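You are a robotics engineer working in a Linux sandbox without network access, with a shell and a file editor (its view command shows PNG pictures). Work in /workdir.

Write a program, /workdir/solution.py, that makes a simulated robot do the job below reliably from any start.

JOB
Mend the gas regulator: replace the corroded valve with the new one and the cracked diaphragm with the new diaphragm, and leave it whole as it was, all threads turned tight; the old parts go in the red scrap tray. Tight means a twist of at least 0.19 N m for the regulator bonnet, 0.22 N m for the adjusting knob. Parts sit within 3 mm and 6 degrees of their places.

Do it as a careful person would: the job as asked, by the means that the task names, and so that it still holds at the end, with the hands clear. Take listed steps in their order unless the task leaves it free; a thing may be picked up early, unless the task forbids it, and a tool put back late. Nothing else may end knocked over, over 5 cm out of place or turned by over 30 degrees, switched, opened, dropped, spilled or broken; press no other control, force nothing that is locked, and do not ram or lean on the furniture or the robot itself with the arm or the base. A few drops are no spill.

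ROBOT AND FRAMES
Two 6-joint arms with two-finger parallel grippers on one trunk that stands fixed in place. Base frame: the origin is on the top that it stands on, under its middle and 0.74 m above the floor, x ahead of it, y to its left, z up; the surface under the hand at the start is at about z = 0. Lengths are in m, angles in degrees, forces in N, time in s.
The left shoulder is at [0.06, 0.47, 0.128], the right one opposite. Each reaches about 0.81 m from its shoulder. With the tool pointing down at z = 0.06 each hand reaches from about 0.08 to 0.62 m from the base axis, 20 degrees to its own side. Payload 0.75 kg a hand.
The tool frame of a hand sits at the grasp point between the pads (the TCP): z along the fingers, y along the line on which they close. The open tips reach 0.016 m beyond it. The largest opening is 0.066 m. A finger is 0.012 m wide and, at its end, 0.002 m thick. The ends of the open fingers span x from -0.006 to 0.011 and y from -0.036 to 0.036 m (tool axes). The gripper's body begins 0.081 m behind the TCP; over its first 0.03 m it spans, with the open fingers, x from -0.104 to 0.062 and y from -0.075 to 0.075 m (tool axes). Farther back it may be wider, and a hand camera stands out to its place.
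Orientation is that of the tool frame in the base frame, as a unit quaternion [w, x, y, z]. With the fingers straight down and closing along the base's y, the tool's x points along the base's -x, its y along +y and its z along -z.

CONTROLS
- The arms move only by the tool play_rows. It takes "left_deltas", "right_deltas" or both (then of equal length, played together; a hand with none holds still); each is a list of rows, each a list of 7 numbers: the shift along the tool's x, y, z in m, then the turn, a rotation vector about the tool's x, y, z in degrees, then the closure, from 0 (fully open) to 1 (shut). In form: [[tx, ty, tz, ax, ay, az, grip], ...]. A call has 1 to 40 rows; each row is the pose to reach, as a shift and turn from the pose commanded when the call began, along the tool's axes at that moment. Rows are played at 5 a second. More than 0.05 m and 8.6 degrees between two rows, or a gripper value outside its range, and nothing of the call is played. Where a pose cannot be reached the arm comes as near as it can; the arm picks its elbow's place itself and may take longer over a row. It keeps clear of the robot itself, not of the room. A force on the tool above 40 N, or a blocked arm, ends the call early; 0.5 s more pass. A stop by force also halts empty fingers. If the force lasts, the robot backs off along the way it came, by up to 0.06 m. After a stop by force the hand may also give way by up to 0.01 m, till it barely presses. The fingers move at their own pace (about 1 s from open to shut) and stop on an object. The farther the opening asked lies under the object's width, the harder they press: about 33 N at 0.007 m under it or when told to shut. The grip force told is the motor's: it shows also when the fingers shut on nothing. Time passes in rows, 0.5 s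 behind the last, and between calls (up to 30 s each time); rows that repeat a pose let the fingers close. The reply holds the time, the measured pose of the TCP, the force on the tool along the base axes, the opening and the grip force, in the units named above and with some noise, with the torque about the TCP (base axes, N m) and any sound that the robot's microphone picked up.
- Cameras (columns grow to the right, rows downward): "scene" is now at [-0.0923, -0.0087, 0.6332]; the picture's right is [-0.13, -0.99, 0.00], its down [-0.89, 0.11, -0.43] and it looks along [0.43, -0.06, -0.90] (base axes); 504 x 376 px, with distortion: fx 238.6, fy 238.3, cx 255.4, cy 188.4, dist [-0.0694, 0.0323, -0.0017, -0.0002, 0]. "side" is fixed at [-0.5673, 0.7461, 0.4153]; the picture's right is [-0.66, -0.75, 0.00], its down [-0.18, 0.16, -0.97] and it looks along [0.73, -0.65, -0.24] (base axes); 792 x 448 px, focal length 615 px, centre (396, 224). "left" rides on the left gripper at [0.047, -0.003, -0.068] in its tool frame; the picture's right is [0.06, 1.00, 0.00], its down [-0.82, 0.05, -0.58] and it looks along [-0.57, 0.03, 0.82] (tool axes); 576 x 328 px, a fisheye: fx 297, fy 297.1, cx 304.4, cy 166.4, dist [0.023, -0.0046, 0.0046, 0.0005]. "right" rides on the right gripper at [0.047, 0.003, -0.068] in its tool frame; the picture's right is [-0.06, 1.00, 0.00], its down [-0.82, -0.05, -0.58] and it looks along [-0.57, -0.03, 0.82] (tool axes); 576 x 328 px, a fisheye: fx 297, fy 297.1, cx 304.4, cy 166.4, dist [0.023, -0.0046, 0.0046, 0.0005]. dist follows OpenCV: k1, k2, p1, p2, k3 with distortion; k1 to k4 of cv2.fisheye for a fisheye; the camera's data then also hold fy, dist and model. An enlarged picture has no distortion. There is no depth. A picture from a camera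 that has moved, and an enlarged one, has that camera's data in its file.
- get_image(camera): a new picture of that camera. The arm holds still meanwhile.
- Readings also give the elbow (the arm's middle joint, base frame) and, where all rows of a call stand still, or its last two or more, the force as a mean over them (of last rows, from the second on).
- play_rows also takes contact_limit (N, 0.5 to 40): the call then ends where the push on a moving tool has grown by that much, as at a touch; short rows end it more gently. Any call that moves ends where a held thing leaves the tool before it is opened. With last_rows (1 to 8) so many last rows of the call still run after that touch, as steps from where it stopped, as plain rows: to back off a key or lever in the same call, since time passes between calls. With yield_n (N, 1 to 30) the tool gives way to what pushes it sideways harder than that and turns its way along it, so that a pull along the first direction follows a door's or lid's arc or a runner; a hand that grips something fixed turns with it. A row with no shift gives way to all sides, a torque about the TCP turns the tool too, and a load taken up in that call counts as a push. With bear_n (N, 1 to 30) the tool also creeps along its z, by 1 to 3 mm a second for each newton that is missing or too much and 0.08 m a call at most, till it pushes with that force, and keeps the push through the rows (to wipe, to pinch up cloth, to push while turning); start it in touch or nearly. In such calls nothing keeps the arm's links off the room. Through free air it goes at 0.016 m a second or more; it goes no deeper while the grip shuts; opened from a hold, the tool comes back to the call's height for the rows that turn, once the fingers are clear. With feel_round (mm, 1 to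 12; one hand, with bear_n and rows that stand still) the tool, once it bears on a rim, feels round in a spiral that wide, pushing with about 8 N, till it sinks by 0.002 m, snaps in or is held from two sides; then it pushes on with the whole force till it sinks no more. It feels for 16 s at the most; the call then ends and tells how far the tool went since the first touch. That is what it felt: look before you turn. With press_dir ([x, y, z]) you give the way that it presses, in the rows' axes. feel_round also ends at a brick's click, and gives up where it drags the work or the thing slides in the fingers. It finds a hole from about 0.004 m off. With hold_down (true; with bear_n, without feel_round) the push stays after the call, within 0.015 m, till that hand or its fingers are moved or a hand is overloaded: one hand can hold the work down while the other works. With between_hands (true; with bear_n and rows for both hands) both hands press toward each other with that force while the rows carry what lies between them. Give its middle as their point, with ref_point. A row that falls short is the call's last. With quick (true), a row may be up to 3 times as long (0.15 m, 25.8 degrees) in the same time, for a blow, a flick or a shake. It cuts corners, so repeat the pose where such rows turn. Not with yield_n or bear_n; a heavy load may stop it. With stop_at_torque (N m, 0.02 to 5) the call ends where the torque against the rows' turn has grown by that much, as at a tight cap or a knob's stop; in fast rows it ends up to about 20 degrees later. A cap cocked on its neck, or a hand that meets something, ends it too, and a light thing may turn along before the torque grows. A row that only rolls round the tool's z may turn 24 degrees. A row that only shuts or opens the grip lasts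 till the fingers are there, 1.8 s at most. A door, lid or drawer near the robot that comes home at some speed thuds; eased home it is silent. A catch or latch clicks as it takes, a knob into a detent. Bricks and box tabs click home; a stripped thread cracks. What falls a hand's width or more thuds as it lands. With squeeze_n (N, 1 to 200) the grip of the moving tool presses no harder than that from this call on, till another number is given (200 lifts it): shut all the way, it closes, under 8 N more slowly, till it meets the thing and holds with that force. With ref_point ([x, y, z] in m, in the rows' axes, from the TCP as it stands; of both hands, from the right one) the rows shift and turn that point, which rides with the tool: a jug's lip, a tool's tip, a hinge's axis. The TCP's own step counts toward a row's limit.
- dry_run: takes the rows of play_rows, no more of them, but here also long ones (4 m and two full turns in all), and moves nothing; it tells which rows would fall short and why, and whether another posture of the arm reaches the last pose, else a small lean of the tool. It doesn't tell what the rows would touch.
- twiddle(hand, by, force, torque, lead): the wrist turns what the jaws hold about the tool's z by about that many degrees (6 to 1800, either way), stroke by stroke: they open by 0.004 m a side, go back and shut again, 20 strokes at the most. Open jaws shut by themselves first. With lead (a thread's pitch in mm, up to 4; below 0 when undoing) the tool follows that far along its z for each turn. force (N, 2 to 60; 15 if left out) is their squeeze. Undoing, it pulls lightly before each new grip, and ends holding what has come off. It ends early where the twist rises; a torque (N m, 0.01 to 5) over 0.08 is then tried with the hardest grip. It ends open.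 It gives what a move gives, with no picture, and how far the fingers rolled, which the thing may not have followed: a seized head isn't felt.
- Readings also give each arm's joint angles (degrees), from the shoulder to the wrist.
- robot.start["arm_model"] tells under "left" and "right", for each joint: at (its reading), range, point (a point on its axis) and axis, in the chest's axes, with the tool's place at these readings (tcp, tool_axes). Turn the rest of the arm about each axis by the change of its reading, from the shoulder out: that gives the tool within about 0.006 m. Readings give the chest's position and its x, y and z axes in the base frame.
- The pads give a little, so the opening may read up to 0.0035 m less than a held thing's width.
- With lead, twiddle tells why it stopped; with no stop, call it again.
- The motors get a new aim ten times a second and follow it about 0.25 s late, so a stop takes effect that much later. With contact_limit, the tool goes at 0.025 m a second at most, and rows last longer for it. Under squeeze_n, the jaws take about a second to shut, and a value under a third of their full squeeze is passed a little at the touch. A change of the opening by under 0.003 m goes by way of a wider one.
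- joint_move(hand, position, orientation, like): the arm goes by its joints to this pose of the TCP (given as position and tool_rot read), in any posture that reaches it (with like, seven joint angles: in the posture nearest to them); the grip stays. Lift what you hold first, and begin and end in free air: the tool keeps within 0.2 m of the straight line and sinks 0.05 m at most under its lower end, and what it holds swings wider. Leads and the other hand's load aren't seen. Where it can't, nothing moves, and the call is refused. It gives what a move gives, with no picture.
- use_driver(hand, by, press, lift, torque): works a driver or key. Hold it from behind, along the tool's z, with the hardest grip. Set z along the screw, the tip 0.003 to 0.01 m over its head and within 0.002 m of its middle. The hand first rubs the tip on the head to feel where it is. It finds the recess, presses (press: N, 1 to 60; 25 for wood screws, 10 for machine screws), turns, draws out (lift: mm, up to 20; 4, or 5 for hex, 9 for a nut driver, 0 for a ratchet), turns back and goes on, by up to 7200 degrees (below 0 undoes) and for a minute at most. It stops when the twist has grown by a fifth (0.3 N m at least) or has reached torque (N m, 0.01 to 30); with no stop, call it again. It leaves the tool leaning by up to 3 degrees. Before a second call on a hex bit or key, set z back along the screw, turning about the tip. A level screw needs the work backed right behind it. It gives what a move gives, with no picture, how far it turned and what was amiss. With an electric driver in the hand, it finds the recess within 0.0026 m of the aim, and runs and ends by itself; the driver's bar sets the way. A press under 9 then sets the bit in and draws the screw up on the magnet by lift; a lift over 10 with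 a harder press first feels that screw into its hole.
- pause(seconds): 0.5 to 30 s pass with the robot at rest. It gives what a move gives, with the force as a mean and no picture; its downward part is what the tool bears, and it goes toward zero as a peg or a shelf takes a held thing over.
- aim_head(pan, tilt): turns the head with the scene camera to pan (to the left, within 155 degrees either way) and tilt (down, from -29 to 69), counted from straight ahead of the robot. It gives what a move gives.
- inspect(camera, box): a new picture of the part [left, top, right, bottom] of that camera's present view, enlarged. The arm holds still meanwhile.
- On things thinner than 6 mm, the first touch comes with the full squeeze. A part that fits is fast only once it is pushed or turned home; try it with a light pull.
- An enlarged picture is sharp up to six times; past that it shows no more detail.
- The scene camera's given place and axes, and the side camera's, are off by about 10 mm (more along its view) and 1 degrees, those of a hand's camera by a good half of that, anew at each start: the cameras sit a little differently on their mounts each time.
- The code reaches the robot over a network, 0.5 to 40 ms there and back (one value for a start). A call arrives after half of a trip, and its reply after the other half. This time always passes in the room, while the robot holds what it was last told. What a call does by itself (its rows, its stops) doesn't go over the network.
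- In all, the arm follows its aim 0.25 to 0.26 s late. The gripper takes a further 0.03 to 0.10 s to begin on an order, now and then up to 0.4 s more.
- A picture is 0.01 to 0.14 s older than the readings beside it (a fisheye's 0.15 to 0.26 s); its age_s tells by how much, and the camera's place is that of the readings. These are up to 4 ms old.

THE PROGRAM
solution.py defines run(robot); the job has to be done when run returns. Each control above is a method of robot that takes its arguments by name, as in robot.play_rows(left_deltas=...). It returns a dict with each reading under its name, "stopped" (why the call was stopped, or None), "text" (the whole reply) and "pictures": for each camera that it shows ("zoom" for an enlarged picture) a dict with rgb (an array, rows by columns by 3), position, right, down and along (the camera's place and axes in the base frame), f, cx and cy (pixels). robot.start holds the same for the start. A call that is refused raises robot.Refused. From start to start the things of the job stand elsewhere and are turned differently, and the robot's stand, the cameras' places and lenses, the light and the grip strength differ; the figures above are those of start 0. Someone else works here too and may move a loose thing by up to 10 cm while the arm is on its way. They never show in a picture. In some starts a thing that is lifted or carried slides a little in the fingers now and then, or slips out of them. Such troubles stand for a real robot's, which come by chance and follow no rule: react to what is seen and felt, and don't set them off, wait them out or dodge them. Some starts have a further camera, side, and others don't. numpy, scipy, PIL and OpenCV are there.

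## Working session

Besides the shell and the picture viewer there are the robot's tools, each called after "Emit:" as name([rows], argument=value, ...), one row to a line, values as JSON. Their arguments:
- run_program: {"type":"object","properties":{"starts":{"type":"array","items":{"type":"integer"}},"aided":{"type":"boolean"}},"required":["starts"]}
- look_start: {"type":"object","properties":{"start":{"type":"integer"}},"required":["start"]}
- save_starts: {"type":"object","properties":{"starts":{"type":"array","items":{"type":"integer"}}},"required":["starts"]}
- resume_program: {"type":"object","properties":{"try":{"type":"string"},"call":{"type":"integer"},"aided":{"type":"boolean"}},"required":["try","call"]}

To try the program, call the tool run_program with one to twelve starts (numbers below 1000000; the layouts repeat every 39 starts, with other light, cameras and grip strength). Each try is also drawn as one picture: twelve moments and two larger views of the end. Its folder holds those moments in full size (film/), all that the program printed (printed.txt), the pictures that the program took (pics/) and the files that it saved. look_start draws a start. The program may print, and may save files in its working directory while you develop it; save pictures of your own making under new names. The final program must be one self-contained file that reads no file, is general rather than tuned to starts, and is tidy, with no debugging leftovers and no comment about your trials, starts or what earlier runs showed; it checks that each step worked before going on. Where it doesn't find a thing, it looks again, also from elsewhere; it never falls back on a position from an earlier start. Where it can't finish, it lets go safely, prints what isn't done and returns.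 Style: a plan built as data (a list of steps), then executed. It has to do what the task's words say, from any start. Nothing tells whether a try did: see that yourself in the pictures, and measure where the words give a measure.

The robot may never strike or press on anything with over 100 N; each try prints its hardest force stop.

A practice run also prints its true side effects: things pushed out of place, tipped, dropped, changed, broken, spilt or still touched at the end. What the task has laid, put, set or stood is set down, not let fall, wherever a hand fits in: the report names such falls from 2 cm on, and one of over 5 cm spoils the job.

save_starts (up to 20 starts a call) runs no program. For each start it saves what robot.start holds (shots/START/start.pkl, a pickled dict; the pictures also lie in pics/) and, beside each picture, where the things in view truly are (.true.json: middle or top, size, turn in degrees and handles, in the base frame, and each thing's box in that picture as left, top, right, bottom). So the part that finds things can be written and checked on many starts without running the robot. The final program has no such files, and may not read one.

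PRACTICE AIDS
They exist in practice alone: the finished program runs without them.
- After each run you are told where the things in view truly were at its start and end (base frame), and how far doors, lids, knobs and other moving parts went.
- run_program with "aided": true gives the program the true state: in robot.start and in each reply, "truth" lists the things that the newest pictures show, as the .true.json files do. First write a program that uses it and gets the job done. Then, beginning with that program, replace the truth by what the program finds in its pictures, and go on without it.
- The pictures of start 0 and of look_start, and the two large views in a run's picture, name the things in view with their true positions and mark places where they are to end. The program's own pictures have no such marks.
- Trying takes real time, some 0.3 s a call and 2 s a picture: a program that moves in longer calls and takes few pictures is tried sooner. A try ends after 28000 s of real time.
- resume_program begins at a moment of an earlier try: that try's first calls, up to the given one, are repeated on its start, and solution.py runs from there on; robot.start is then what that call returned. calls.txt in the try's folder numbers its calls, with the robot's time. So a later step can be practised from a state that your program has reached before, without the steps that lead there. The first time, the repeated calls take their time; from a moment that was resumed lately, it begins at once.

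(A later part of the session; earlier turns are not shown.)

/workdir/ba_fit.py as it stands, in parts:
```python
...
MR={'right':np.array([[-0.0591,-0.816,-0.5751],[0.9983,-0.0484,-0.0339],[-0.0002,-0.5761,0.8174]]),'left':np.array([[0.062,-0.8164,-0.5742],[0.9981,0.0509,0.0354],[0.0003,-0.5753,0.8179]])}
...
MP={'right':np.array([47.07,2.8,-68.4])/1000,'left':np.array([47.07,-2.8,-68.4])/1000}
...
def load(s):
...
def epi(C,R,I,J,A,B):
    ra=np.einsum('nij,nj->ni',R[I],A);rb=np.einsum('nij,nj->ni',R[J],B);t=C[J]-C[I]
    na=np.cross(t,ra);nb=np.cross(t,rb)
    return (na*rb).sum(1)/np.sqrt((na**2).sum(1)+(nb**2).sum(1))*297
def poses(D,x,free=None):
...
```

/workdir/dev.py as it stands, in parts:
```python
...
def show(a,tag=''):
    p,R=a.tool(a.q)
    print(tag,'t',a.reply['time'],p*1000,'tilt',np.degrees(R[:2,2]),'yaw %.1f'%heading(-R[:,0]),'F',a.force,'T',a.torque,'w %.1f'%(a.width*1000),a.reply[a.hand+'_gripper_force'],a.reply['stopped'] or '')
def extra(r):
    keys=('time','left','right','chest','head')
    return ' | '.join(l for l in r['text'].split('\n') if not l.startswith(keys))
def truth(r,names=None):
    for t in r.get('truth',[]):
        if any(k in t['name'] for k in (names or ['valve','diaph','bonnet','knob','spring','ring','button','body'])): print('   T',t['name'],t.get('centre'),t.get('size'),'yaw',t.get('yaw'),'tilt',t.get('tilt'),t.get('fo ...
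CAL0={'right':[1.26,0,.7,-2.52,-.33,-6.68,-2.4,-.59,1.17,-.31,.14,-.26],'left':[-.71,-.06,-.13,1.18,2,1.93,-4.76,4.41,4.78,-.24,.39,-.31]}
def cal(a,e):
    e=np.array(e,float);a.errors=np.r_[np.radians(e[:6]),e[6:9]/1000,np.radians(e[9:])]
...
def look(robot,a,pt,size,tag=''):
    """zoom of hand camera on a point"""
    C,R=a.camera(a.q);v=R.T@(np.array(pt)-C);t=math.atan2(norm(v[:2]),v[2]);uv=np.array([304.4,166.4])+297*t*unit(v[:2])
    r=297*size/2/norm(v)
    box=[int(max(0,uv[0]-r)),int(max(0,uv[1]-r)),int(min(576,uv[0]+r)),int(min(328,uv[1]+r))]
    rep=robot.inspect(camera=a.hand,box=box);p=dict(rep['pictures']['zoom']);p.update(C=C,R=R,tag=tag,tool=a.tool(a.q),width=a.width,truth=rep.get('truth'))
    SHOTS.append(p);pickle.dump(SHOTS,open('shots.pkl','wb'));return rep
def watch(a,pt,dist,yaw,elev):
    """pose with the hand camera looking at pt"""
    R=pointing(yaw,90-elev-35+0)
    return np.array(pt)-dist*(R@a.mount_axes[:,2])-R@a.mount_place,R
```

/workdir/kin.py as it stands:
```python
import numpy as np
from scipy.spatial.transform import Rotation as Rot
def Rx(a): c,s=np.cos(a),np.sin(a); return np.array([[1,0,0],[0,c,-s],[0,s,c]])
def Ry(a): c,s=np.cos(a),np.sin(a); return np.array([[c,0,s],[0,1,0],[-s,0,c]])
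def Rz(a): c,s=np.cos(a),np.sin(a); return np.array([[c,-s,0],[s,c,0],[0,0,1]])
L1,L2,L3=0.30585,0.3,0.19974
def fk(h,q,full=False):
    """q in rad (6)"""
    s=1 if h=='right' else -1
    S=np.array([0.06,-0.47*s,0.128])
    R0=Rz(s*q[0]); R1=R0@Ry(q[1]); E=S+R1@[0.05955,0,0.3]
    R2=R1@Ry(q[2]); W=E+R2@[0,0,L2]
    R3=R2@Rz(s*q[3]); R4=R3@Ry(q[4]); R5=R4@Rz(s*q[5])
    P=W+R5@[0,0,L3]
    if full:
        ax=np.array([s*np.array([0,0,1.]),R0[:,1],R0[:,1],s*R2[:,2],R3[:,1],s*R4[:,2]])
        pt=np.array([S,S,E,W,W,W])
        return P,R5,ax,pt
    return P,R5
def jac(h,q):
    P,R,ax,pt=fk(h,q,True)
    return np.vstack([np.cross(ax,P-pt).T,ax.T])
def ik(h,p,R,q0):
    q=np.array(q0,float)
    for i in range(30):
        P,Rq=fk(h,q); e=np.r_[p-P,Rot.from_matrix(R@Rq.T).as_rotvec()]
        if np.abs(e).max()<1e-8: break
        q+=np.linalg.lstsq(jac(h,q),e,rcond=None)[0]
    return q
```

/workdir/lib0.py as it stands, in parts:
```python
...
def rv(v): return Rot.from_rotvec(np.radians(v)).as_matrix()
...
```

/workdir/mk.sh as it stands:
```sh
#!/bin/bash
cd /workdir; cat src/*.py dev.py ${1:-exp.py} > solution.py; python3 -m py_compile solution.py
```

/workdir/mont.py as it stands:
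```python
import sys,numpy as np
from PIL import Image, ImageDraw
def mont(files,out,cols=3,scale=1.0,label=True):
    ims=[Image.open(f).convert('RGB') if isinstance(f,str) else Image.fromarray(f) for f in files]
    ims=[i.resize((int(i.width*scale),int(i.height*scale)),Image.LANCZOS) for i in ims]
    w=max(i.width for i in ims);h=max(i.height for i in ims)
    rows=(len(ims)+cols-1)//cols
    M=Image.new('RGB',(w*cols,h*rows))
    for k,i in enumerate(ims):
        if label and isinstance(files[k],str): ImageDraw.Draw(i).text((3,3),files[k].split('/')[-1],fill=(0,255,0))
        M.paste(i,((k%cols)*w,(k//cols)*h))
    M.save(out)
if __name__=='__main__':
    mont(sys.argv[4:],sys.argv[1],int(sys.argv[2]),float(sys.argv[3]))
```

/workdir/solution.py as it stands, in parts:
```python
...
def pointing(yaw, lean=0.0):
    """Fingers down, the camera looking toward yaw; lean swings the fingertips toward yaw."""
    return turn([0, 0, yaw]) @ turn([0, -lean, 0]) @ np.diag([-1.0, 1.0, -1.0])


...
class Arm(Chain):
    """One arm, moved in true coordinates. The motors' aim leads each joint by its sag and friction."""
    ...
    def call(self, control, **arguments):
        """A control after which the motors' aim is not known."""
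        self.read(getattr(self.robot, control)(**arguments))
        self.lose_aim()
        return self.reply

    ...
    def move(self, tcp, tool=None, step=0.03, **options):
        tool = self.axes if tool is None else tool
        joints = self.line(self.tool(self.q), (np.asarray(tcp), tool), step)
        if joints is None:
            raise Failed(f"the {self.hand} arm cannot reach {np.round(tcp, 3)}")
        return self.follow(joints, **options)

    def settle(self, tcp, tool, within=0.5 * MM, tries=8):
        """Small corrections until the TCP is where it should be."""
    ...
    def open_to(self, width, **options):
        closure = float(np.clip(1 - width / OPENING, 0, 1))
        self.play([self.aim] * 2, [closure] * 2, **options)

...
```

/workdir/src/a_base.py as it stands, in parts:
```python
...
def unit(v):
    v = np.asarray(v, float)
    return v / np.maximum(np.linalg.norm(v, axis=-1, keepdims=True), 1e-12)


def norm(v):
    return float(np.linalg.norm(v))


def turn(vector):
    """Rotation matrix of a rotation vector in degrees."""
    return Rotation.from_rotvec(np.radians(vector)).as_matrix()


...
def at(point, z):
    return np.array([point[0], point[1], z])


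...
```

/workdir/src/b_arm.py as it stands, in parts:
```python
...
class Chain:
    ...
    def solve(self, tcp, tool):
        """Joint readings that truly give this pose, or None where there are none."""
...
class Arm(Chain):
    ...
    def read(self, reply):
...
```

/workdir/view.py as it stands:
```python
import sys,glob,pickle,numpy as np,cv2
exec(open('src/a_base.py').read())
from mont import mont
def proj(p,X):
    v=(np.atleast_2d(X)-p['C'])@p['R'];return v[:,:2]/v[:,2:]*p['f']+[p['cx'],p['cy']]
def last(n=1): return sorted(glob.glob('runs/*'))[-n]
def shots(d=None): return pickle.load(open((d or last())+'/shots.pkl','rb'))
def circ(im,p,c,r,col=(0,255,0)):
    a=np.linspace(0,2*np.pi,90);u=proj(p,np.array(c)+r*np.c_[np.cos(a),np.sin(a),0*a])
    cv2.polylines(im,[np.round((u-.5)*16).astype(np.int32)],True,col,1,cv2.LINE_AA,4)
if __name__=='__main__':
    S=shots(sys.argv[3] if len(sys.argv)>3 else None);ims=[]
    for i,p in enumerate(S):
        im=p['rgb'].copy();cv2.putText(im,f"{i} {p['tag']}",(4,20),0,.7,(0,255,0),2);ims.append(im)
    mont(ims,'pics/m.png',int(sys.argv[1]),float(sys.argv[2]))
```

View /workdir/pics/m.png

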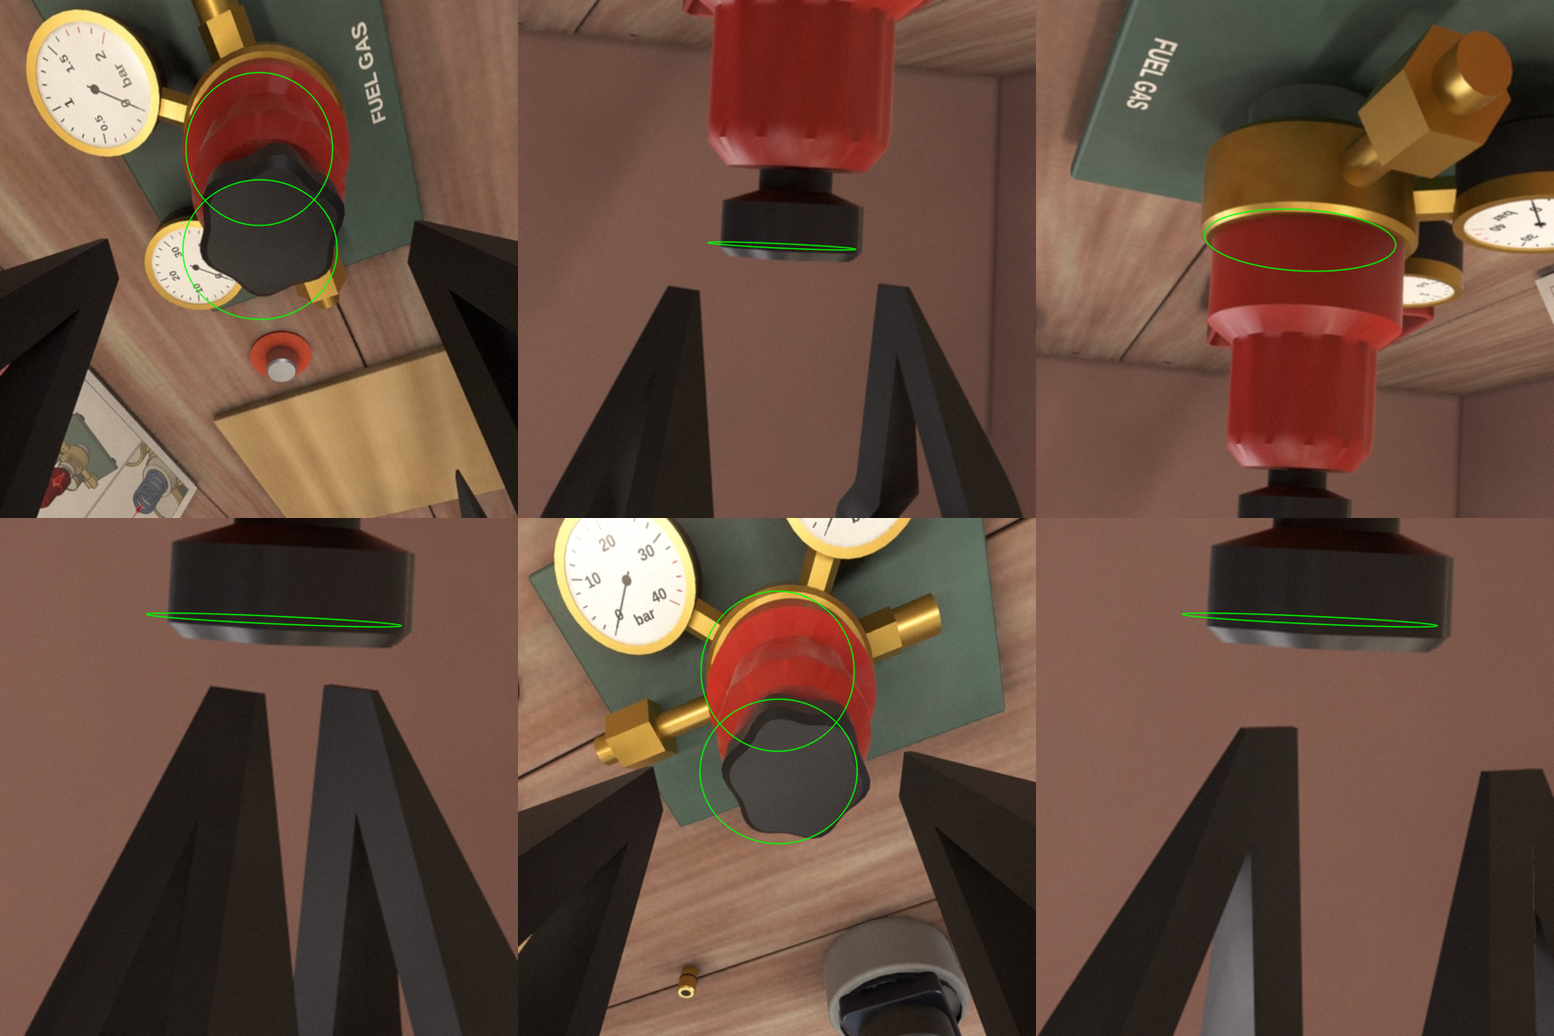

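```bash
cd /workdir; cat > /tmp/a.py <<'E'
import sys;sys.path.insert(0,'.')
from ba_fit import *
def tri(C,R,I,J,A,B):
    ra=np.einsum('nij,nj->ni',R[I],A);rb=np.einsum('nij,nj->ni',R[J],B);t=C[J]-C[I]
    c=(ra*rb).sum(1);sa=((t*ra).sum(1)-c*(t*rb).sum(1))/(1-c*c+1e-12);sb=(c*(t*ra).sum(1)-(t*rb).sum(1))/(1-c*c+1e-12)
    return (C[I]+ra*sa[:,None]+C[J]+rb*sb[:,None])/2,np.degrees(np.arccos(np.clip(c,-1,1)))
def fproj(p,C,R,X):
    v=(X-C)@R;t=np.arctan2(np.hypot(v[...,0],v[...,1]),v[...,2]);k=p['dist'];td=t*(1+k[0]*t**2+k[1]*t**4+k[2]*t**6+k[3]*t**8)
    s=td/np.hypot(v[...,0],v[...,1]);return np.stack([p['cx']+p['f']*s*v[...,0],p['cy']+p['fy']*s*v[...,1]],-1)
from mont import mont
ims=[]
for s in (0,2,8):
    D,I,J,A,B=load(s);x,f,_=pickle.load(open(f'/tmp/ba{s}.pkl','rb'));C,R=poses(D,x)
    X,par=tri(C,R,I,J,A,B);e=epi(C,R,I,J,A,B)
    for nm,sel in (('RR',(I<30)&(J<30)),('LL',(I>=30)&(J>=30)),('RL',(I>=30)&(J<30))):
        ok=sel&(np.abs(e)<0.7)&(par>15)&(np.abs(X[:,2])<0.012)
        r=least_squares(lambda p:(X[ok,2]-p[0]-p[1]*(X[ok,0]-.25)-p[2]*X[ok,1])*1000,[0,0,0],loss='cauchy',f_scale=.5)
        print(s,nm,ok.sum(),'z0 mm',r.x[0]*1000,'tilt deg',np.degrees(r.x[1:]),np.median(np.abs(r.fun)))
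    T={t['name']:t for t in pickle.load(open(f'runs/005_start{s}/cal.pkl','rb'))['start']['truth']}
    for nm in ('new valve','new diaphragm','adjusting knob'):
        c=np.array(T[nm]['centre']);c[2]=T[nm]['foot_top_z'][1]+r.x[0]
        g=np.mgrid[-100:100,-100:100].transpose(1,2,0)*.00025;P=c+np.dstack([-g[...,0],-g[...,1],0*g[...,0]])
        for rg in (range(30),range(30,60)):
            st=[]
            for n in rg:
                u=fproj(D[n]['pic'],C[n],R[n],P).astype(np.float32)-.5
                if 0<u[100,100,0]<576 and 0<u[100,100,1]<328 and np.linalg.norm(C[n]-c)<.36: st.append(cv2.remap(D[n]['pic']['rgb'],u[...,0],u[...,1],1))
            im=np.percentile(st,60,axis=0).astype(np.uint8) if st else np.zeros((200,200,3),np.uint8)
            cv2.drawMarker(im,(100,100),(0,255,0),0,200);ims.append(im)
mont(ims,'pics/m.png',6,1)
E
python3 /tmp/a.py
```

```text
0 RR 2845 z0 mm 0.7025670536794861 tilt deg [-0.05  0.28] 0.9099712732065742
0 LL 2129 z0 mm 0.6511614436419143 tilt deg [-0.13  0.27] 1.0417751329811293
0 RL 4395 z0 mm 0.7115091331714833 tilt deg [-0.04  0.28] 1.1770945890512827
2 RR 2334 z0 mm -3.2201485664767824 tilt deg [0.   0.42] 1.1189917696284946
2 LL 3954 z0 mm -2.8301081973163087 tilt deg [-0.04  0.47] 0.8685214428975686
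2 RL 6571 z0 mm -3.3137246604927144 tilt deg [-0.02  0.56] 1.0510716139081882
8 RR 5029 z0 mm -1.796267345013601 tilt deg [ 0.08 -0.04] 0.6221157273020665
8 LL 4173 z0 mm -2.240114731682985 tilt deg [ 0.07 -0.03] 0.5978837771303371
8 RL 9981 z0 mm -2.1655509703627636 tilt deg [ 0.11 -0.12] 0.5388503010794619
```

View /workdir/pics/m.png

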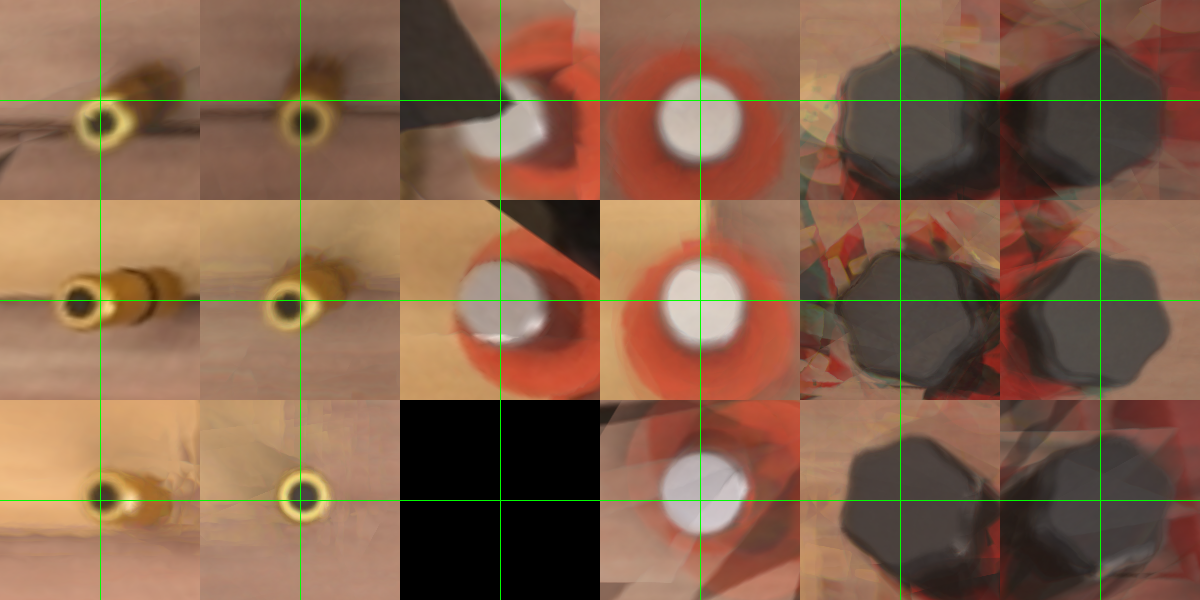

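```bash
cd /workdir; cat > ba2.py <<'E'
import sys,time
from ba_fit import *
from scipy.sparse import coo_matrix
from scipy.sparse.csgraph import connected_components
NAMES=dict(off=slice(0,6),mp=slice(6,9),mr=slice(9,12),comp=slice(12,18),bp=slice(18,21),br=slice(21,23),link=slice(23,25),gain=slice(25,31),back=slice(31,37),tw=slice(37,41));NP=41
def cam(d,y):
    h=d['h'];s=1 if h=='right' else -1
    q=d['q']+np.radians(y[:6]+y[12:18]*d['g']+y[25:31]*d['q']+y[31:37]*d['sg'])
    S=np.array([0.06,-0.47*s,0.128])+y[18:21]/1000
    t=np.radians(y[37:41])
    R0=Rx(np.radians(y[21]))@Ry(np.radians(y[22]))@Rz(s*q[0])@Rx(t[0]);R1=R0@Ry(q[1]);E=S+R1@[0.05955,0,0.3+y[23]/1000]
    R2=R1@Rx(t[1])@Ry(q[2]);W=E+R2@[0,0,0.3+y[24]/1000];R=R2@Rx(t[2])@Rz(s*q[3])@Ry(q[4])@Rx(t[3])@Rz(s*q[5]);P=W+R[:,2]*L3
    return P+R@(MP[h]+y[6:9]/1000),R@rv(y[9:12])@MR[h]
def tracks(s,D,x):
    M=pickle.load(open(f'/tmp/match{s}.pkl','rb'));C,R=poses(D,x)
    I=np.hstack([[m[0]]*len(m[2]) for m in M]);J=np.hstack([[m[1]]*len(m[2]) for m in M]);A=np.vstack([m[2] for m in M]);B=np.vstack([m[3] for m in M])
    ok=np.abs(epi(C,R,I,J,A,B))<1.0;I,J,A,B=I[ok],J[ok],A[ok],B[ok]
    K=np.vstack([np.c_[I,A],np.c_[J,B]]);U,inv=np.unique(K,axis=0,return_inverse=True);n=len(I)
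    _,lab=connected_components(coo_matrix((np.ones(n),(inv[:n],inv[n:])),shape=(len(U),)*2),directed=False)
    cnt=np.bincount(lab);keep=(cnt[lab]>=3)&(cnt[lab]<=40);U=U[keep];lab=np.unique(lab[keep],return_inverse=True)[1]
    return U[:,0].astype(int),lab,U[:,1:]
def acc(idx,v,n):
    out=np.zeros((n,)+v.shape[1:]);np.add.at(out,idx,v);return out
def skew(v): return np.cross(np.eye(3),v[:,None,:])
def ba(D,V,T,ray,x,sig,plane=True,its=8):
    nT=T.max()+1;X=None;idx=np.where(sig>0)[0];x=x*(sig>0)
    for it in range(its):
        ys=lambda d,x:x[:NP] if d['h']=='right' else x[NP:]
        P=[cam(d,ys(d,x)) for d in D];C=np.array([p[0] for p in P]);R=np.array([p[1] for p in P])
        G=np.zeros((len(D),6,len(idx)))
        for k,i in enumerate(idx):
            x2=x.copy();x2[i]+=1e-3
            for n,d in enumerate(D):
                if (i<NP)==(d['h']=='right'):
                    c,r=cam(d,ys(d,x2));m=r@R[n].T;G[n,:,k]=np.r_[c-C[n],m[2,1],m[0,2],m[1,0]]/1e-3
        w=np.einsum('nij,nj->ni',R[V],ray);Q=np.eye(3)-w[:,:,None]*w[:,None,:]
        if X is None: X=np.linalg.solve(acc(T,Q,nT)+1e-9*np.eye(3),acc(T,Q@C[V][:,:,None],nT))[...,0]
        for inner in range(2):
            v=X[T]-C[V];dist=np.linalg.norm(v,axis=1);Jp=Q*(297/dist)[:,None,None];r=(Jp@v[:,:,None])[...,0]
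            e=np.linalg.norm(r,axis=1);sc=max(0.4,3/(1+it)**1.5);wt=1/(1+(e/sc)**2)/0.3**2*(dist<1.0)*((v*w).sum(1)>0)
            H=acc(T,wt[:,None,None]*Jp@Jp,nT)+np.eye(3)*1e1;g=acc(T,wt[:,None]*(Jp@r[:,:,None])[...,0],nT)
            zs=np.sqrt(np.linalg.inv(H)[:,2,2]);on=(np.abs(X[:,2])<(0.006 if it<3 else 0.002))&(zs<0.003)
            wz=on*plane/0.0002**2*(zs**2/(zs**2+X[:,2]**2*(it>=3)))*(1 if it>=1 else 0.1)
            H[:,2,2]+=wz;g[:,2]+=wz*X[:,2];Hi=np.linalg.inv(H)
            if inner==0: X=X-(Hi@g[:,:,None])[...,0]
        Jc=np.concatenate([-Jp,Jp@skew(v)],2)@G[V]
        A=np.einsum('n,nij,nik->jk',wt,Jc,Jc,optimize=True)+np.diag(1/sig[idx]**2);b=np.einsum('n,nij,ni->j',wt,Jc,r,optimize=True)+x[idx]/sig[idx]**2
        W=acc(T,wt[:,None,None]*Jp@Jc,nT);HW=Hi@W
        S=A-np.einsum('nij,nik->jk',W,HW,optimize=True);dx=-np.linalg.solve(S,b-np.einsum('nij,ni->j',HW,g))
        x=x.copy();x[idx]+=dx;X=X-(Hi@g[:,:,None])[...,0]-HW@dx
    sd=np.zeros(len(x));sd[idx]=np.sqrt(np.diag(np.linalg.inv(S)))
    return x,sd,np.mean(np.log1p((e/0.4)**2)),np.median(e),on.sum(),C,R
def sig(*names):
    s=np.zeros(NP);val=dict(off=3,mp=5,mr=.7,comp=[0,.5,.5,2,2,0],bp=5,br=1,link=3,gain=1,back=.3,tw=.5)
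    for n in names: s[NAMES[n]]=val[n]
    return np.tile(s,2)
if __name__=='__main__':
  for s in map(int,sys.argv[1:]):
    D=load(s)[0];x0=pickle.load(open(f'/tmp/ba{s}.pkl','rb'))[0];V,T,ray=tracks(s,D,x0);print(s,len(V),T.max())
    for d in D:
        az=np.arctan2(*(fk(d['h'],d['q'])[0]-[.06,-.47*(1 if d['h']=='right' else -1),0])[1::-1])
        d['sg']=np.sign(d['g'])*(np.abs(d['g'])>0.01);d['sg'][5]=np.sign(d['q'][5])
    x=np.zeros(2*NP);x[:18]=x0[:18];x[NP:NP+18]=x0[18:]
    base=('off','mp','mr')
    for ex in ((),('comp',),('bp','br'),('link',),('gain',),('back',),('tw',),('comp','bp','br','link','gain','back','tw')):
        y,sd,c,m,on,C,R=ba(D,V,T,ray,x,sig(*base,*ex));print(ex,'cost %.4f med %.3f'%(c,m),on)
        if len(ex)>3 or not ex:
            for k in base+ex: print('    ',k,y[:NP][NAMES[k]],y[NP:][NAMES[k]])
E
time python3 ba2.py 0 2
```

```text
0 24732 3511
() cost 1.7945 med 0.548 2073
     off [ 1.25  0.02  0.19 -2.55 -0.28 -6.59] [-0.72 -0.05  0.03  1.19  2.07  2.01]
     mp [-2.57 -0.77  0.89] [-4.76  4.49  7.18]
     mr [-0.34  0.16 -0.35] [-0.25  0.35 -0.18]
('comp',) cost 1.7797 med 0.541 2038
('bp', 'br') cost 1.7794 med 0.540 2084
('link',) cost 1.7924 med 0.547 2075
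('gain',) cost 1.7936 med 0.550 2078
('back',) cost 1.7932 med 0.549 2075
('tw',) cost 1.7844 med 0.544 2082
('comp', 'bp', 'br', 'link', 'gain', 'back', 'tw') cost 6.0098 med 6.764 105
     off [ 9.78  9.19 10.83 -2.32 -0.58 -6.65] [-2.52 -6.65  7.81  1.1   2.11  2.14]
     mp [-21.03  -2.43 -25.06] [-22.03   3.79 -47.38]
     mr [-0.55  0.39 -0.33] [-0.25  0.33 -0.15]
     comp [ 0.   -1.16  1.12  1.02  2.48 -0.  ] [ 0.    0.01 -0.02  0.2   0.29 -0.  ]
     bp [ -0.25 190.78 -36.09] [  -5.05 -152.77  -71.86]
     br [3.55 7.78] [-3.31 10.35]
     link [-102.36  -86.24] [-126.55 -120.62]
     gain [-6.1   2.03 -5.13 -2.52 -2.15  0.14] [-0.25 -0.33 -0.37 -0.13 -0.13  0.03]
     back [-0.    0.09  0.11  0.1  -0.04 -0.19] [ 0.   -0.07  0.08  0.   -0.01 -0.02]
     tw [0.1  0.11 0.3  0.26] [-0.06  0.04  0.12  0.07]
2 29365 4086
() cost 1.6901 med 0.550 2701
     off [-0.41  0.22  0.19 -0.5   2.68  0.28] [ 1.64  0.27 -0.5  -3.15 -0.19 -3.08]
     mp [-6.06  1.65 -3.36] [1.58 3.89 0.09]
     mr [ 0.35 -0.46 -0.02] [-0.06  1.22  0.1 ]
('comp',) cost 1.6527 med 0.528 2704
('bp', 'br') cost 1.5896 med 0.468 2739
('link',) cost 1.6610 med 0.528 2698
('gain',) cost 1.6622 med 0.530 2700
('back',) cost 1.6852 med 0.545 2708
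('tw',) cost 1.6609 med 0.528 2713
('comp', 'bp', 'br', 'link', 'gain', 'back', 'tw') cost 5.9957 med 9.321 66
     off [ 1.27  0.14  5.99 -0.3   3.74  0.06] [ 2.37 -1.64  4.47 -3.47  0.88 -3.02]
     mp [-12.43   0.61 -18.48] [ -6.57   4.07 -20.01]
     mr [ 0.3  -0.58 -0.02] [0.04 1.23 0.1 ]
     comp [-0.   -0.12 -0.25 -0.43  0.39  0.  ] [ 0.   -0.05 -0.07 -0.85 -0.74 -0.  ]
     bp [ -6.56  85.9  -13.48] [-13.33 -64.38 -20.02]
     br [0.67 2.48] [0.68 2.66]
     link [-45.17 -43.32] [-44.13 -45.42]
     gain [-1.16 -0.79 -1.61 -1.09 -1.05  0.04] [-1.46 -0.81 -1.58 -1.09 -0.71  0.08]
     back [-0.    0.    0.06  0.03 -0.    0.01] [-0.   -0.02  0.04 -0.    0.04 -0.  ]
     tw [ 0.11 -0.15 -0.1  -0.1 ] [-0.02 -0.05 -0.14 -0.12]
real	0m23.424s
user	0m39.863s
sys	0m1.294s
```

```bash
cd /workdir; python3 - <<'E'
s=open('ba2.py').read()
s=s.replace("Jp=Q*(297/dist)[:,None,None];r=(Jp@v[:,:,None])[...,0]","u=v/dist[:,None];Jp=(np.eye(3)-u[:,:,None]*u[:,None,:])*(297/dist)[:,None,None];r=297*(u-w)")
s=s.replace("wt=1/(1+(e/sc)**2)/0.3**2*","wt=1/(1+(e/sc/1.5)**2)**2/0.3**2*")
s=s.replace("np.mean(np.log1p((e/0.4)**2))","np.mean(e*e/(e*e+.36))")
s=s.replace("for ex in ((),('comp',),('bp','br'),('link',),('gain',),('back',),('tw',),('comp','bp','br','link','gain','back','tw')):","for ex in ((),('comp',),('bp',),('br',),('bp','br'),('link',),('gain',),('back',),('tw',),('comp','bp','br','link','gain','back','tw')):")
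s=s.replace("if len(ex)>3 or not ex:","if len(ex)>3:").replace("its=8","its=12")
s=s.replace("y[:NP][NAMES[k]],y[NP:][NAMES[k]])","y[:NP][NAMES[k]],y[NP:][NAMES[k]],'sd',sd[:NP][NAMES[k]])")
open('ba2.py','w').write(s)
E
time python3 ba2.py 0 2 8
```

```text
0 24732 3511
() cost 0.4729 med 0.537 1976
('comp',) cost 0.4708 med 0.531 1952
('bp',) cost 0.4726 med 0.537 1978
('br',) cost 0.4687 med 0.527 1992
('bp', 'br') cost 0.4690 med 0.527 1991
('link',) cost 0.4725 med 0.533 1974
('gain',) cost 0.4725 med 0.535 1976
('back',) cost 0.4726 med 0.538 1974
('tw',) cost 0.4696 med 0.529 1979
('comp', 'bp', 'br', 'link', 'gain', 'back', 'tw') cost 0.4629 med 0.506 1986
     off [ 1.26 -0.69  0.19 -2.45 -0.84 -6.62] [-0.69  0.2  -1.66  1.    1.56  2.08] sd [0.39 0.32 0.34 0.01 0.06 0.68]
     mp [-2.32 -0.62 -0.52] [-4.8   4.57  7.32] sd [0.18 0.53 0.55]
     mr [-0.31  0.12 -0.35] [-0.24  0.31 -0.18] sd [0.   0.01 0.68]
     comp [ 0.    0.11 -0.07 -0.11  0.18 -0.  ] [ 0.   -0.04  0.23  0.4   0.02 -0.  ] sd [0.   0.02 0.03 0.07 0.06 0.  ]
     bp [-0.33  0.09  0.61] [ 0.33 -0.09  1.53] sd [4.37 3.5  0.59]
     br [-0.38 -0.06] [-0.04  0.02] sd [0.02 0.02]
     link [-0.7  -0.05] [-1.96 -0.87] sd [1.23 1.18]
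     gain [-0.02 -0.53  0.19  0.2   0.31  0.01] [0.03 0.56 0.42 0.32 0.35 0.03] sd [0.01 0.11 0.03 0.05 0.04 0.  ]
     back [ 0.   -0.01  0.    0.01 -0.01 -0.02] [ 0.    0.   -0.02  0.    0.02 -0.03] sd [0.3 0.3 0.3 0.  0.  0. ]
     tw [0.09 0.04 0.05 0.17] [-0.15 -0.02  0.03  0.06] sd [0.02 0.01 0.01 0.02]
2 29365 4086
() cost 0.4693 med 0.535 2561
('comp',) cost 0.4618 med 0.516 2598
('bp',) cost 0.4637 med 0.520 2552
('br',) cost 0.4470 med 0.476 2613
('bp', 'br') cost 0.4353 med 0.449 2617
('link',) cost 0.4605 med 0.512 2560
('gain',) cost 0.4605 med 0.512 2561
('back',) cost 0.4678 med 0.528 2557
('tw',) cost 0.4611 med 0.513 2575
('comp', 'bp', 'br', 'link', 'gain', 'back', 'tw') cost 0.4290 med 0.436 2642
     off [-0.4  -0.86  1.99 -0.28  2.73  0.25] [ 1.56 -1.06 -0.45 -3.29 -0.94 -3.06] sd [0.39 0.32 0.34 0.01 0.07 0.68]
     mp [-5.65  1.7  -3.23] [1.34 3.95 1.05] sd [0.17 0.49 0.54]
     mr [ 0.36 -0.59 -0.02] [-0.05  1.15  0.1 ] sd [0.01 0.01 0.68]
     comp [-0.    0.18 -0.38  0.37  0.28  0.  ] [ 0.    0.17 -0.23  1.    1.   -0.  ] sd [0.   0.02 0.03 0.07 0.06 0.  ]
     bp [ 0.33  1.41 -0.89] [-0.33 -1.41 -0.29] sd [4.3  3.44 0.6 ]
     br [-0.36 -0.25] [0.21 0.5 ] sd [0.03 0.02]
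     link [ 1.2  -0.05] [-0.7 -1.6] sd [1.23 1.18]
     gain [-0.03 -1.34 -0.18  0.2  -0.01 -0.01] [ 0.08 -0.73  0.41  0.57  0.66  0.  ] sd [0.01 0.12 0.03 0.05 0.04 0.  ]
     back [-0.   -0.01  0.02 -0.01  0.   -0.  ] [-0.   -0.01 -0.   -0.01  0.   -0.03] sd [0.3 0.3 0.3 0.  0.  0. ]
     tw [-0.14 -0.01 -0.11 -0.06] [-0.03 -0.09 -0.07 -0.15] sd [0.02 0.01 0.01 0.02]
8 37895 4718
() cost 0.4024 med 0.407 3337
('comp',) cost 0.3714 med 0.364 3357
('bp',) cost 0.3745 med 0.363 3351
('br',) cost 0.3878 med 0.384 3337
('bp', 'br') cost 0.3653 med 0.349 3373
('link',) cost 0.3696 med 0.356 3367
('gain',) cost 0.3736 med 0.359 3363
('back',) cost 0.3962 med 0.398 3336
('tw',) cost 0.3961 med 0.396 3332
('comp', 'bp', 'br', 'link', 'gain', 'back', 'tw') cost 0.3536 med 0.332 3392
     off [ 0.12 -1.36  1.34 -1.7   0.68 -0.65] [ 0.86 -0.43  0.31 -1.46 -0.91  4.36] sd [0.38 0.31 0.32 0.01 0.04 0.68]
     mp [ 2.01 -5.98  2.7 ] [-7.39  0.64 -1.57] sd [0.2  0.58 0.54]
     mr [ 0.25 -0.17  0.06] [ 0.46  0.22 -0.24] sd [0.   0.01 0.68]
     comp [ 0.    0.14 -0.21  0.02  0.08 -0.  ] [ 0.    0.09 -0.09  0.25  0.2  -0.  ] sd [0.   0.01 0.02 0.05 0.04 0.  ]
     bp [ 0.12  2.7  -0.07] [-0.13 -2.7   0.84] sd [4.15 3.36 0.54]
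     br [-0.22  0.33] [-0.    0.04] sd [0.01 0.01]
     link [-1.03 -0.36] [-0.94 -0.83] sd [1.21 1.16]
     gain [-0.02 -0.81 -0.03  0.07 -0.08  0.  ] [-0.04 -0.44  0.07 -0.01  0.02  0.01] sd [0.01 0.07 0.02 0.03 0.02 0.  ]
     back [ 0.   -0.01  0.01 -0.   -0.   -0.  ] [-0.   -0.    0.   -0.01 -0.01 -0.01] sd [0.3 0.3 0.3 0.  0.  0. ]
     tw [-0.04  0.03  0.12 -0.04] [-0.11  0.06  0.01  0.06] sd [0.01 0.   0.01 0.01]
real	1m3.562s
user	1m51.446s
sys	0m2.769s
```

```bash
cd /workdir
python3 - <<'E'
s=open('dev.py').read()
s=s.replace("[1.26,0,.7,-2.52,-.33,-6.68,-2.4,-.59,1.17,-.31,.14,-.26]","[1.25,.02,.19,-2.55,-.28,-6.59,-2.57,-.77,.89,-.34,.16,-.35]").replace("[-.71,-.06,-.13,1.18,2,1.93,-4.76,4.41,4.78,-.24,.39,-.31]","[-.72,-.05,.03,1.19,2.07,2.01,-4.76,4.49,7.18,-.25,.35,-.18]")
s=s.replace("p.update(C=C","p.update(q=a.q,hand=a.hand,C=C")
s+='''
def both(robot):
    r,l=Arm(robot,'right'),Arm(robot,'left');cal(r,CAL0['right']);cal(l,CAL0['left']);return r,l
'''
open('dev.py','w').write(s)
E
cat > exp.py <<'E'
def run(robot):
    r,l=both(robot)
    c=np.array([0.2375,-0.0255,0])
    l.move([0.2,0.3,0.25],pointing(-60))
    p,R=watch(l,at(c,0.11),0.26,-80,5);l.move(p,R);show(l)
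    R=pointing(-4+0)
    r.move(at(c,0.19),R);r.open_to(0.05)
    r.move(at(c,0.175),R);r.settle(at(c,0.175),R);show(r,'st')
    look(robot,r,at(c,0.149),0.1)
    r.move(at(c,0.154),R);r.settle(at(c,0.154),R);show(r,'st')
    look(robot,l,at(c,0.14),0.09)
    r.open_to(0,squeeze_n=15);show(r,'grip')
    look(robot,r,at(c,0.149),0.1);look(robot,l,at(c,0.14),0.09)
    for i in range(2):
        rep=r.call('twiddle',hand='right',by=-360,force=30,lead=-1.5);show(r,'tw');print(extra(rep))
        truth(look(robot,l,at(c,0.14),0.09),['knob','body','bonnet'])
E
./mk.sh
```

```text
(no output)
```

Emit:
run_program(starts=[0], aided=true)

```text
start 0: the program ran to its end; ended at 113 s after 23 calls; force stops 0; side effects: none; picture: runs/009_start0/film.png
truly, at the start (base frame, m): regulator body middle [0.25, -0.026, 0.036], turned -94.0 degrees; new valve middle [0.059, 0.146, 0.011], turned 126.0 degrees; new diaphragm middle [0.302, 0.129, 0.01], turned 146.0 degrees; regulator bonnet middle [0.242, -0.025, 0.093], turned -94.0 degrees; adjusting knob middle [0.242, -0.025, 0.133], turned -94.0 degrees; scrap tray top [0.33, -0.28, 0.004], turned -83.0 degrees; regulator leaflet middle [0.532, 0.031, 0.133], turned -92.0 degrees; service board middle [0.254, 0.269, 0.005], turned -92.0 degrees; red scrap tray middle [0.33, -0.28, 0.014], turned -83.0 degrees
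truly, at the end (base frame, m): regulator body middle [0.25, -0.026, 0.036], turned -93.0 degrees; new valve middle [0.059, 0.146, 0.011], turned 126.0 degrees; new diaphragm middle [0.302, 0.129, 0.01], turned 146.0 degrees; regulator bonnet middle [0.242, -0.026, 0.096], turned -96.0 degrees; adjusting knob middle [0.242, -0.026, 0.136], turned -96.0 degrees; scrap tray top [0.33, -0.28, 0.004], turned -83.0 degrees; service board middle [0.254, 0.269, 0.005], turned -92.0 degrees; regulator leaflet middle [0.532, 0.031, 0.133], turned -92.0 degrees; red scrap tray middle [0.33, -0.28, 0.014], turned -83.0 degrees; red towel middle [0.277, 0.57, 0.02], its own corners [[0.238, 0.565, 0.001], [0.199, 0.5, 0.022], [0.226, 0.526, 0.032], [0.307, 0.693, 0.001]], 25% lying open
 t 9.5 [200.72 146.36 123.23] tilt [  7.44 -43.07] yaw -80.2 F [ 0.8 -0.8  1.2] T [0.01 0.06 0.  ] w 66.0 0.0 
st t 14.2 [237.47 -25.97 174.92] tilt [-0.04 -0.21] yaw -4.0 F [1.6 3.1 2.3] T [-0.02  0.01  0.03] w 49.9 0.1 
st t 24.4 [236.82 -25.1  154.52] tilt [-0.1  0.2] yaw -4.0 F [1.2 1.8 1.5] T [-0.02 -0.03  0.08] w 49.9 0.1 
grip t 26.3 [235.48 -25.51 152.81] tilt [-0.13 -0.04] yaw -4.0 F [-0.7 -2.4  0.9] T [0.36 0.02 0.04] w 34.1 12.8 
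tw t 78.5 [239.09 -25.7  147.95] tilt [-0.52 -1.15] yaw 173.3 F [ 0.4  0.  -0.2] T [-0.04  0.07  0.06] w 66.0 0.1 
fingers rolled: -360.0 | strokes: 4
   T regulator body [0.25, -0.026, 0.036] [0.19, 0.145, 0.072] yaw -93.0 tilt 0 [0.0, 0.072]
   T regulator bonnet [0.242, -0.026, 0.095] [0.06, 0.06, 0.069] yaw -94.0 tilt 0 [0.06, 0.129]
   T adjusting knob [0.242, -0.026, 0.135] [0.036, 0.036, 0.032] yaw -94.0 tilt 0 [0.119, 0.151]
tw t 112.6 [239.3  -25.95 149.43] tilt [-0.6  -1.56] yaw 172.0 F [0.4 1.3 1.1] T [0.01 0.03 0.03] w 52.0 0.0 
fingers rolled: -360.0 | strokes: 3
   T regulator body [0.25, -0.026, 0.036] [0.19, 0.145, 0.072] yaw -93.0 tilt 0 [0.0, 0.072]
   T regulator bonnet [0.242, -0.026, 0.096] [0.06, 0.06, 0.069] yaw -96.0 tilt 0 [0.062, 0.131]
   T adjusting knob [0.242, -0.026, 0.136] [0.036, 0.036, 0.032] yaw -96.0 tilt 0 [0.12, 0.152]
```

```bash
cd /workdir; python3 view.py 3 0.7
```

```text
(no output)
```

View /workdir/pics/m.png

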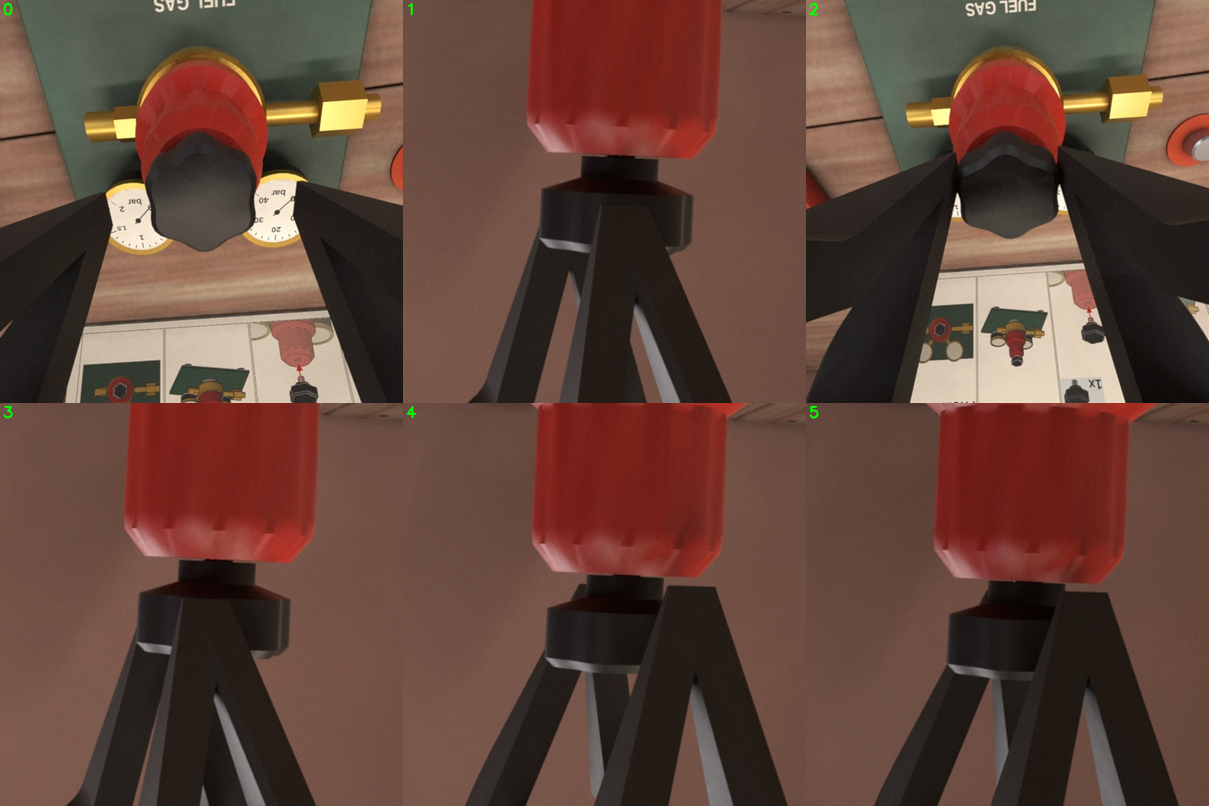

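```bash
cd /workdir
cat > exp.py <<'E'
def run(robot):
    r,l=both(robot)
    c=np.array([0.2375,-0.0255,0])
    for i in range(6):
        rep=r.call('twiddle',hand='right',by=-360,force=30,lead=-1.5);show(r,'tw');print(extra(rep))
        truth(look(robot,l,at(c,0.11),0.13),['bonnet'])
        if r.width<0.04: break
E
./mk.sh
```

```text
(no output)
```

Emit:
resume_program(try="009_start0", call=22, aided=true)

```text
start 0: the program ran to its end; ended at 500 s after 12 calls; force stops 0; side effects: none; picture: runs/010_start0/film.png
truly, at the start (base frame, m): regulator body middle [0.25, -0.026, 0.036], turned -94.0 degrees; new valve middle [0.059, 0.146, 0.011], turned 126.0 degrees; new diaphragm middle [0.302, 0.129, 0.01], turned 146.0 degrees; regulator bonnet middle [0.242, -0.025, 0.093], turned -94.0 degrees; adjusting knob middle [0.242, -0.025, 0.133], turned -94.0 degrees; scrap tray top [0.33, -0.28, 0.004], turned -83.0 degrees; regulator leaflet middle [0.532, 0.031, 0.133], turned -92.0 degrees; service board middle [0.254, 0.269, 0.005], turned -92.0 degrees; red scrap tray middle [0.33, -0.28, 0.014], turned -83.0 degrees
truly, at the end (base frame, m): regulator body middle [0.25, -0.026, 0.036], turned -93.0 degrees; new valve middle [0.059, 0.146, 0.011], turned 126.0 degrees; new diaphragm middle [0.302, 0.129, 0.01], turned 146.0 degrees; regulator bonnet middle [0.242, -0.025, 0.098], turned -19.0 degrees; adjusting knob middle [0.242, -0.025, 0.138], turned -19.0 degrees; scrap tray top [0.33, -0.28, 0.004], turned -83.0 degrees; service board middle [0.254, 0.269, 0.005], turned -92.0 degrees; regulator leaflet middle [0.532, 0.031, 0.133], turned -92.0 degrees; red scrap tray middle [0.33, -0.28, 0.014],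 turned -83.0 degrees; red towel middle [0.277, 0.57, 0.02], its own corners [[0.238, 0.565, 0.001], [0.199, 0.5, 0.022], [0.226, 0.526, 0.032], [0.307, 0.693, 0.001]], 25% lying open
tw t 151.2 [239.26 -25.65 152.67] tilt [-0.52 -1.95] yaw 170.5 F [0.4 2.  1.5] T [-0.01  0.02 -0.02] w 66.0 0.0 
fingers rolled: -360.0 | strokes: 3
   T regulator bonnet [0.242, -0.026, 0.098] [0.06, 0.06, 0.069] yaw -97.0 tilt 0 [0.063, 0.132]
tw t 224.0 [239.08 -22.43 149.07] tilt [ 0.2 -2. ] yaw -113.9 F [ 0.2 -0.3 -0.1] T [-0.03 -0.01  0.01] w 65.8 0.0 
fingers rolled: -130.0 | strokes: 4
   T regulator bonnet [0.242, -0.025, 0.098] [0.06, 0.06, 0.069] yaw 37.0 tilt 0 [0.063, 0.132]
tw t 291.9 [239.07 -20.91 150.92] tilt [ 0.48 -2.47] yaw -166.7 F [0.3 1.1 0.4] T [-0.04  0.08 -0.02] w 65.8 0.1 
fingers rolled: -360.0 | strokes: 4
   T regulator bonnet [0.243, -0.026, 0.098] [0.06, 0.06, 0.069] yaw 36.0 tilt 0 [0.063, 0.132]
tw t 359.7 [237.3  -20.9  152.01] tilt [ 0.73 -3.5 ] yaw -137.8 F [-0.8  1.6  0.8] T [-0.04 -0.05 -0.03] w 66.0 0.1 
fingers rolled: -265.0 | strokes: 4
   T regulator bonnet [0.242, -0.025, 0.098] [0.06, 0.06, 0.069] yaw -61.0 tilt 0 [0.063, 0.132]
tw t 429.6 [239.19 -21.3  145.39] tilt [ 1.03 -4.43] yaw -113.4 F [0.  1.2 0.8] T [-0.04  0.05  0.  ] w 65.8 0.1 
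fingers rolled: -228.0 | strokes: 4
   T regulator bonnet [0.242, -0.025, 0.098] [0.06, 0.06, 0.069] yaw 166.0 tilt 0 [0.063, 0.132]
tw t 499.8 [238.78 -20.05 138.44] tilt [ 1.26 -4.45] yaw -113.0 F [-0.4  0.5 -0.3] T [-0.02  0.03 -0.01] w 65.5 0.0 
fingers rolled: -173.0 | strokes: 4
   T regulator bonnet [0.242, -0.025, 0.098] [0.06, 0.06, 0.069] yaw -19.0 tilt 0 [0.063, 0.132]
```

```bash
cd /workdir
tail -5 runs/010_start0/calls.txt; cat > exp.py <<'E'
def run(robot):
    r,l=both(robot)
    c=np.array([0.2375,-0.0255,0])
    show(r)
    r.move(r.tcp+[0,0,0.035])
    R=pointing(37+90+0)
    r.move(at(c,0.19),R);r.open_to(0.05)
    r.move(at(c,0.18),R);r.settle(at(c,0.18),R);show(r,'st')
    look(robot,r,at(c,0.149),0.1)
    r.move(at(c,0.156),R);r.settle(at(c,0.156),R);show(r,'st')
    r.open_to(0,squeeze_n=30);show(r,'grip')
    for z in (0.165,0.18,0.2,0.22):
        r.move(at(c,z),R,step=0.005,free=False);show(r,'lift')
        truth(look(robot,l,at(c,0.11),0.15),['bonnet','spring','button','ring'])
    P=np.array([0.13,-0.2,0])
    r.move(at(P,0.22),pointing(100));show(r)
    truth(look(robot,r,at(P,0.19),0.1))
    truth(look(robot,l,at(c,0.09),0.09))
    truth(robot.get_image(camera='scene'))
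    for z in (0.12,0.108,0.1,0.097,0.094,0.091,0.088):
        r.move(at(P,z),step=0.01,free=z>0.1);show(r,'down %.3f'%z)
    r.open_to(0.05);show(r);r.move(at(P,0.13),step=.01)
    truth(robot.get_image(camera='scene'),['bonnet'])
    R=pointing(90);r.move(at(P,0.2));r.move(at(c,0.2),R);r.move(at(c,0.145),R);look(robot,r,at(c,0.10),0.09)
E
./mk.sh
```

```text
30 359.8 s inspect
31 429.6 s twiddle
32 429.6 s inspect
33 499.8 s twiddle
34 499.8 s inspect
```

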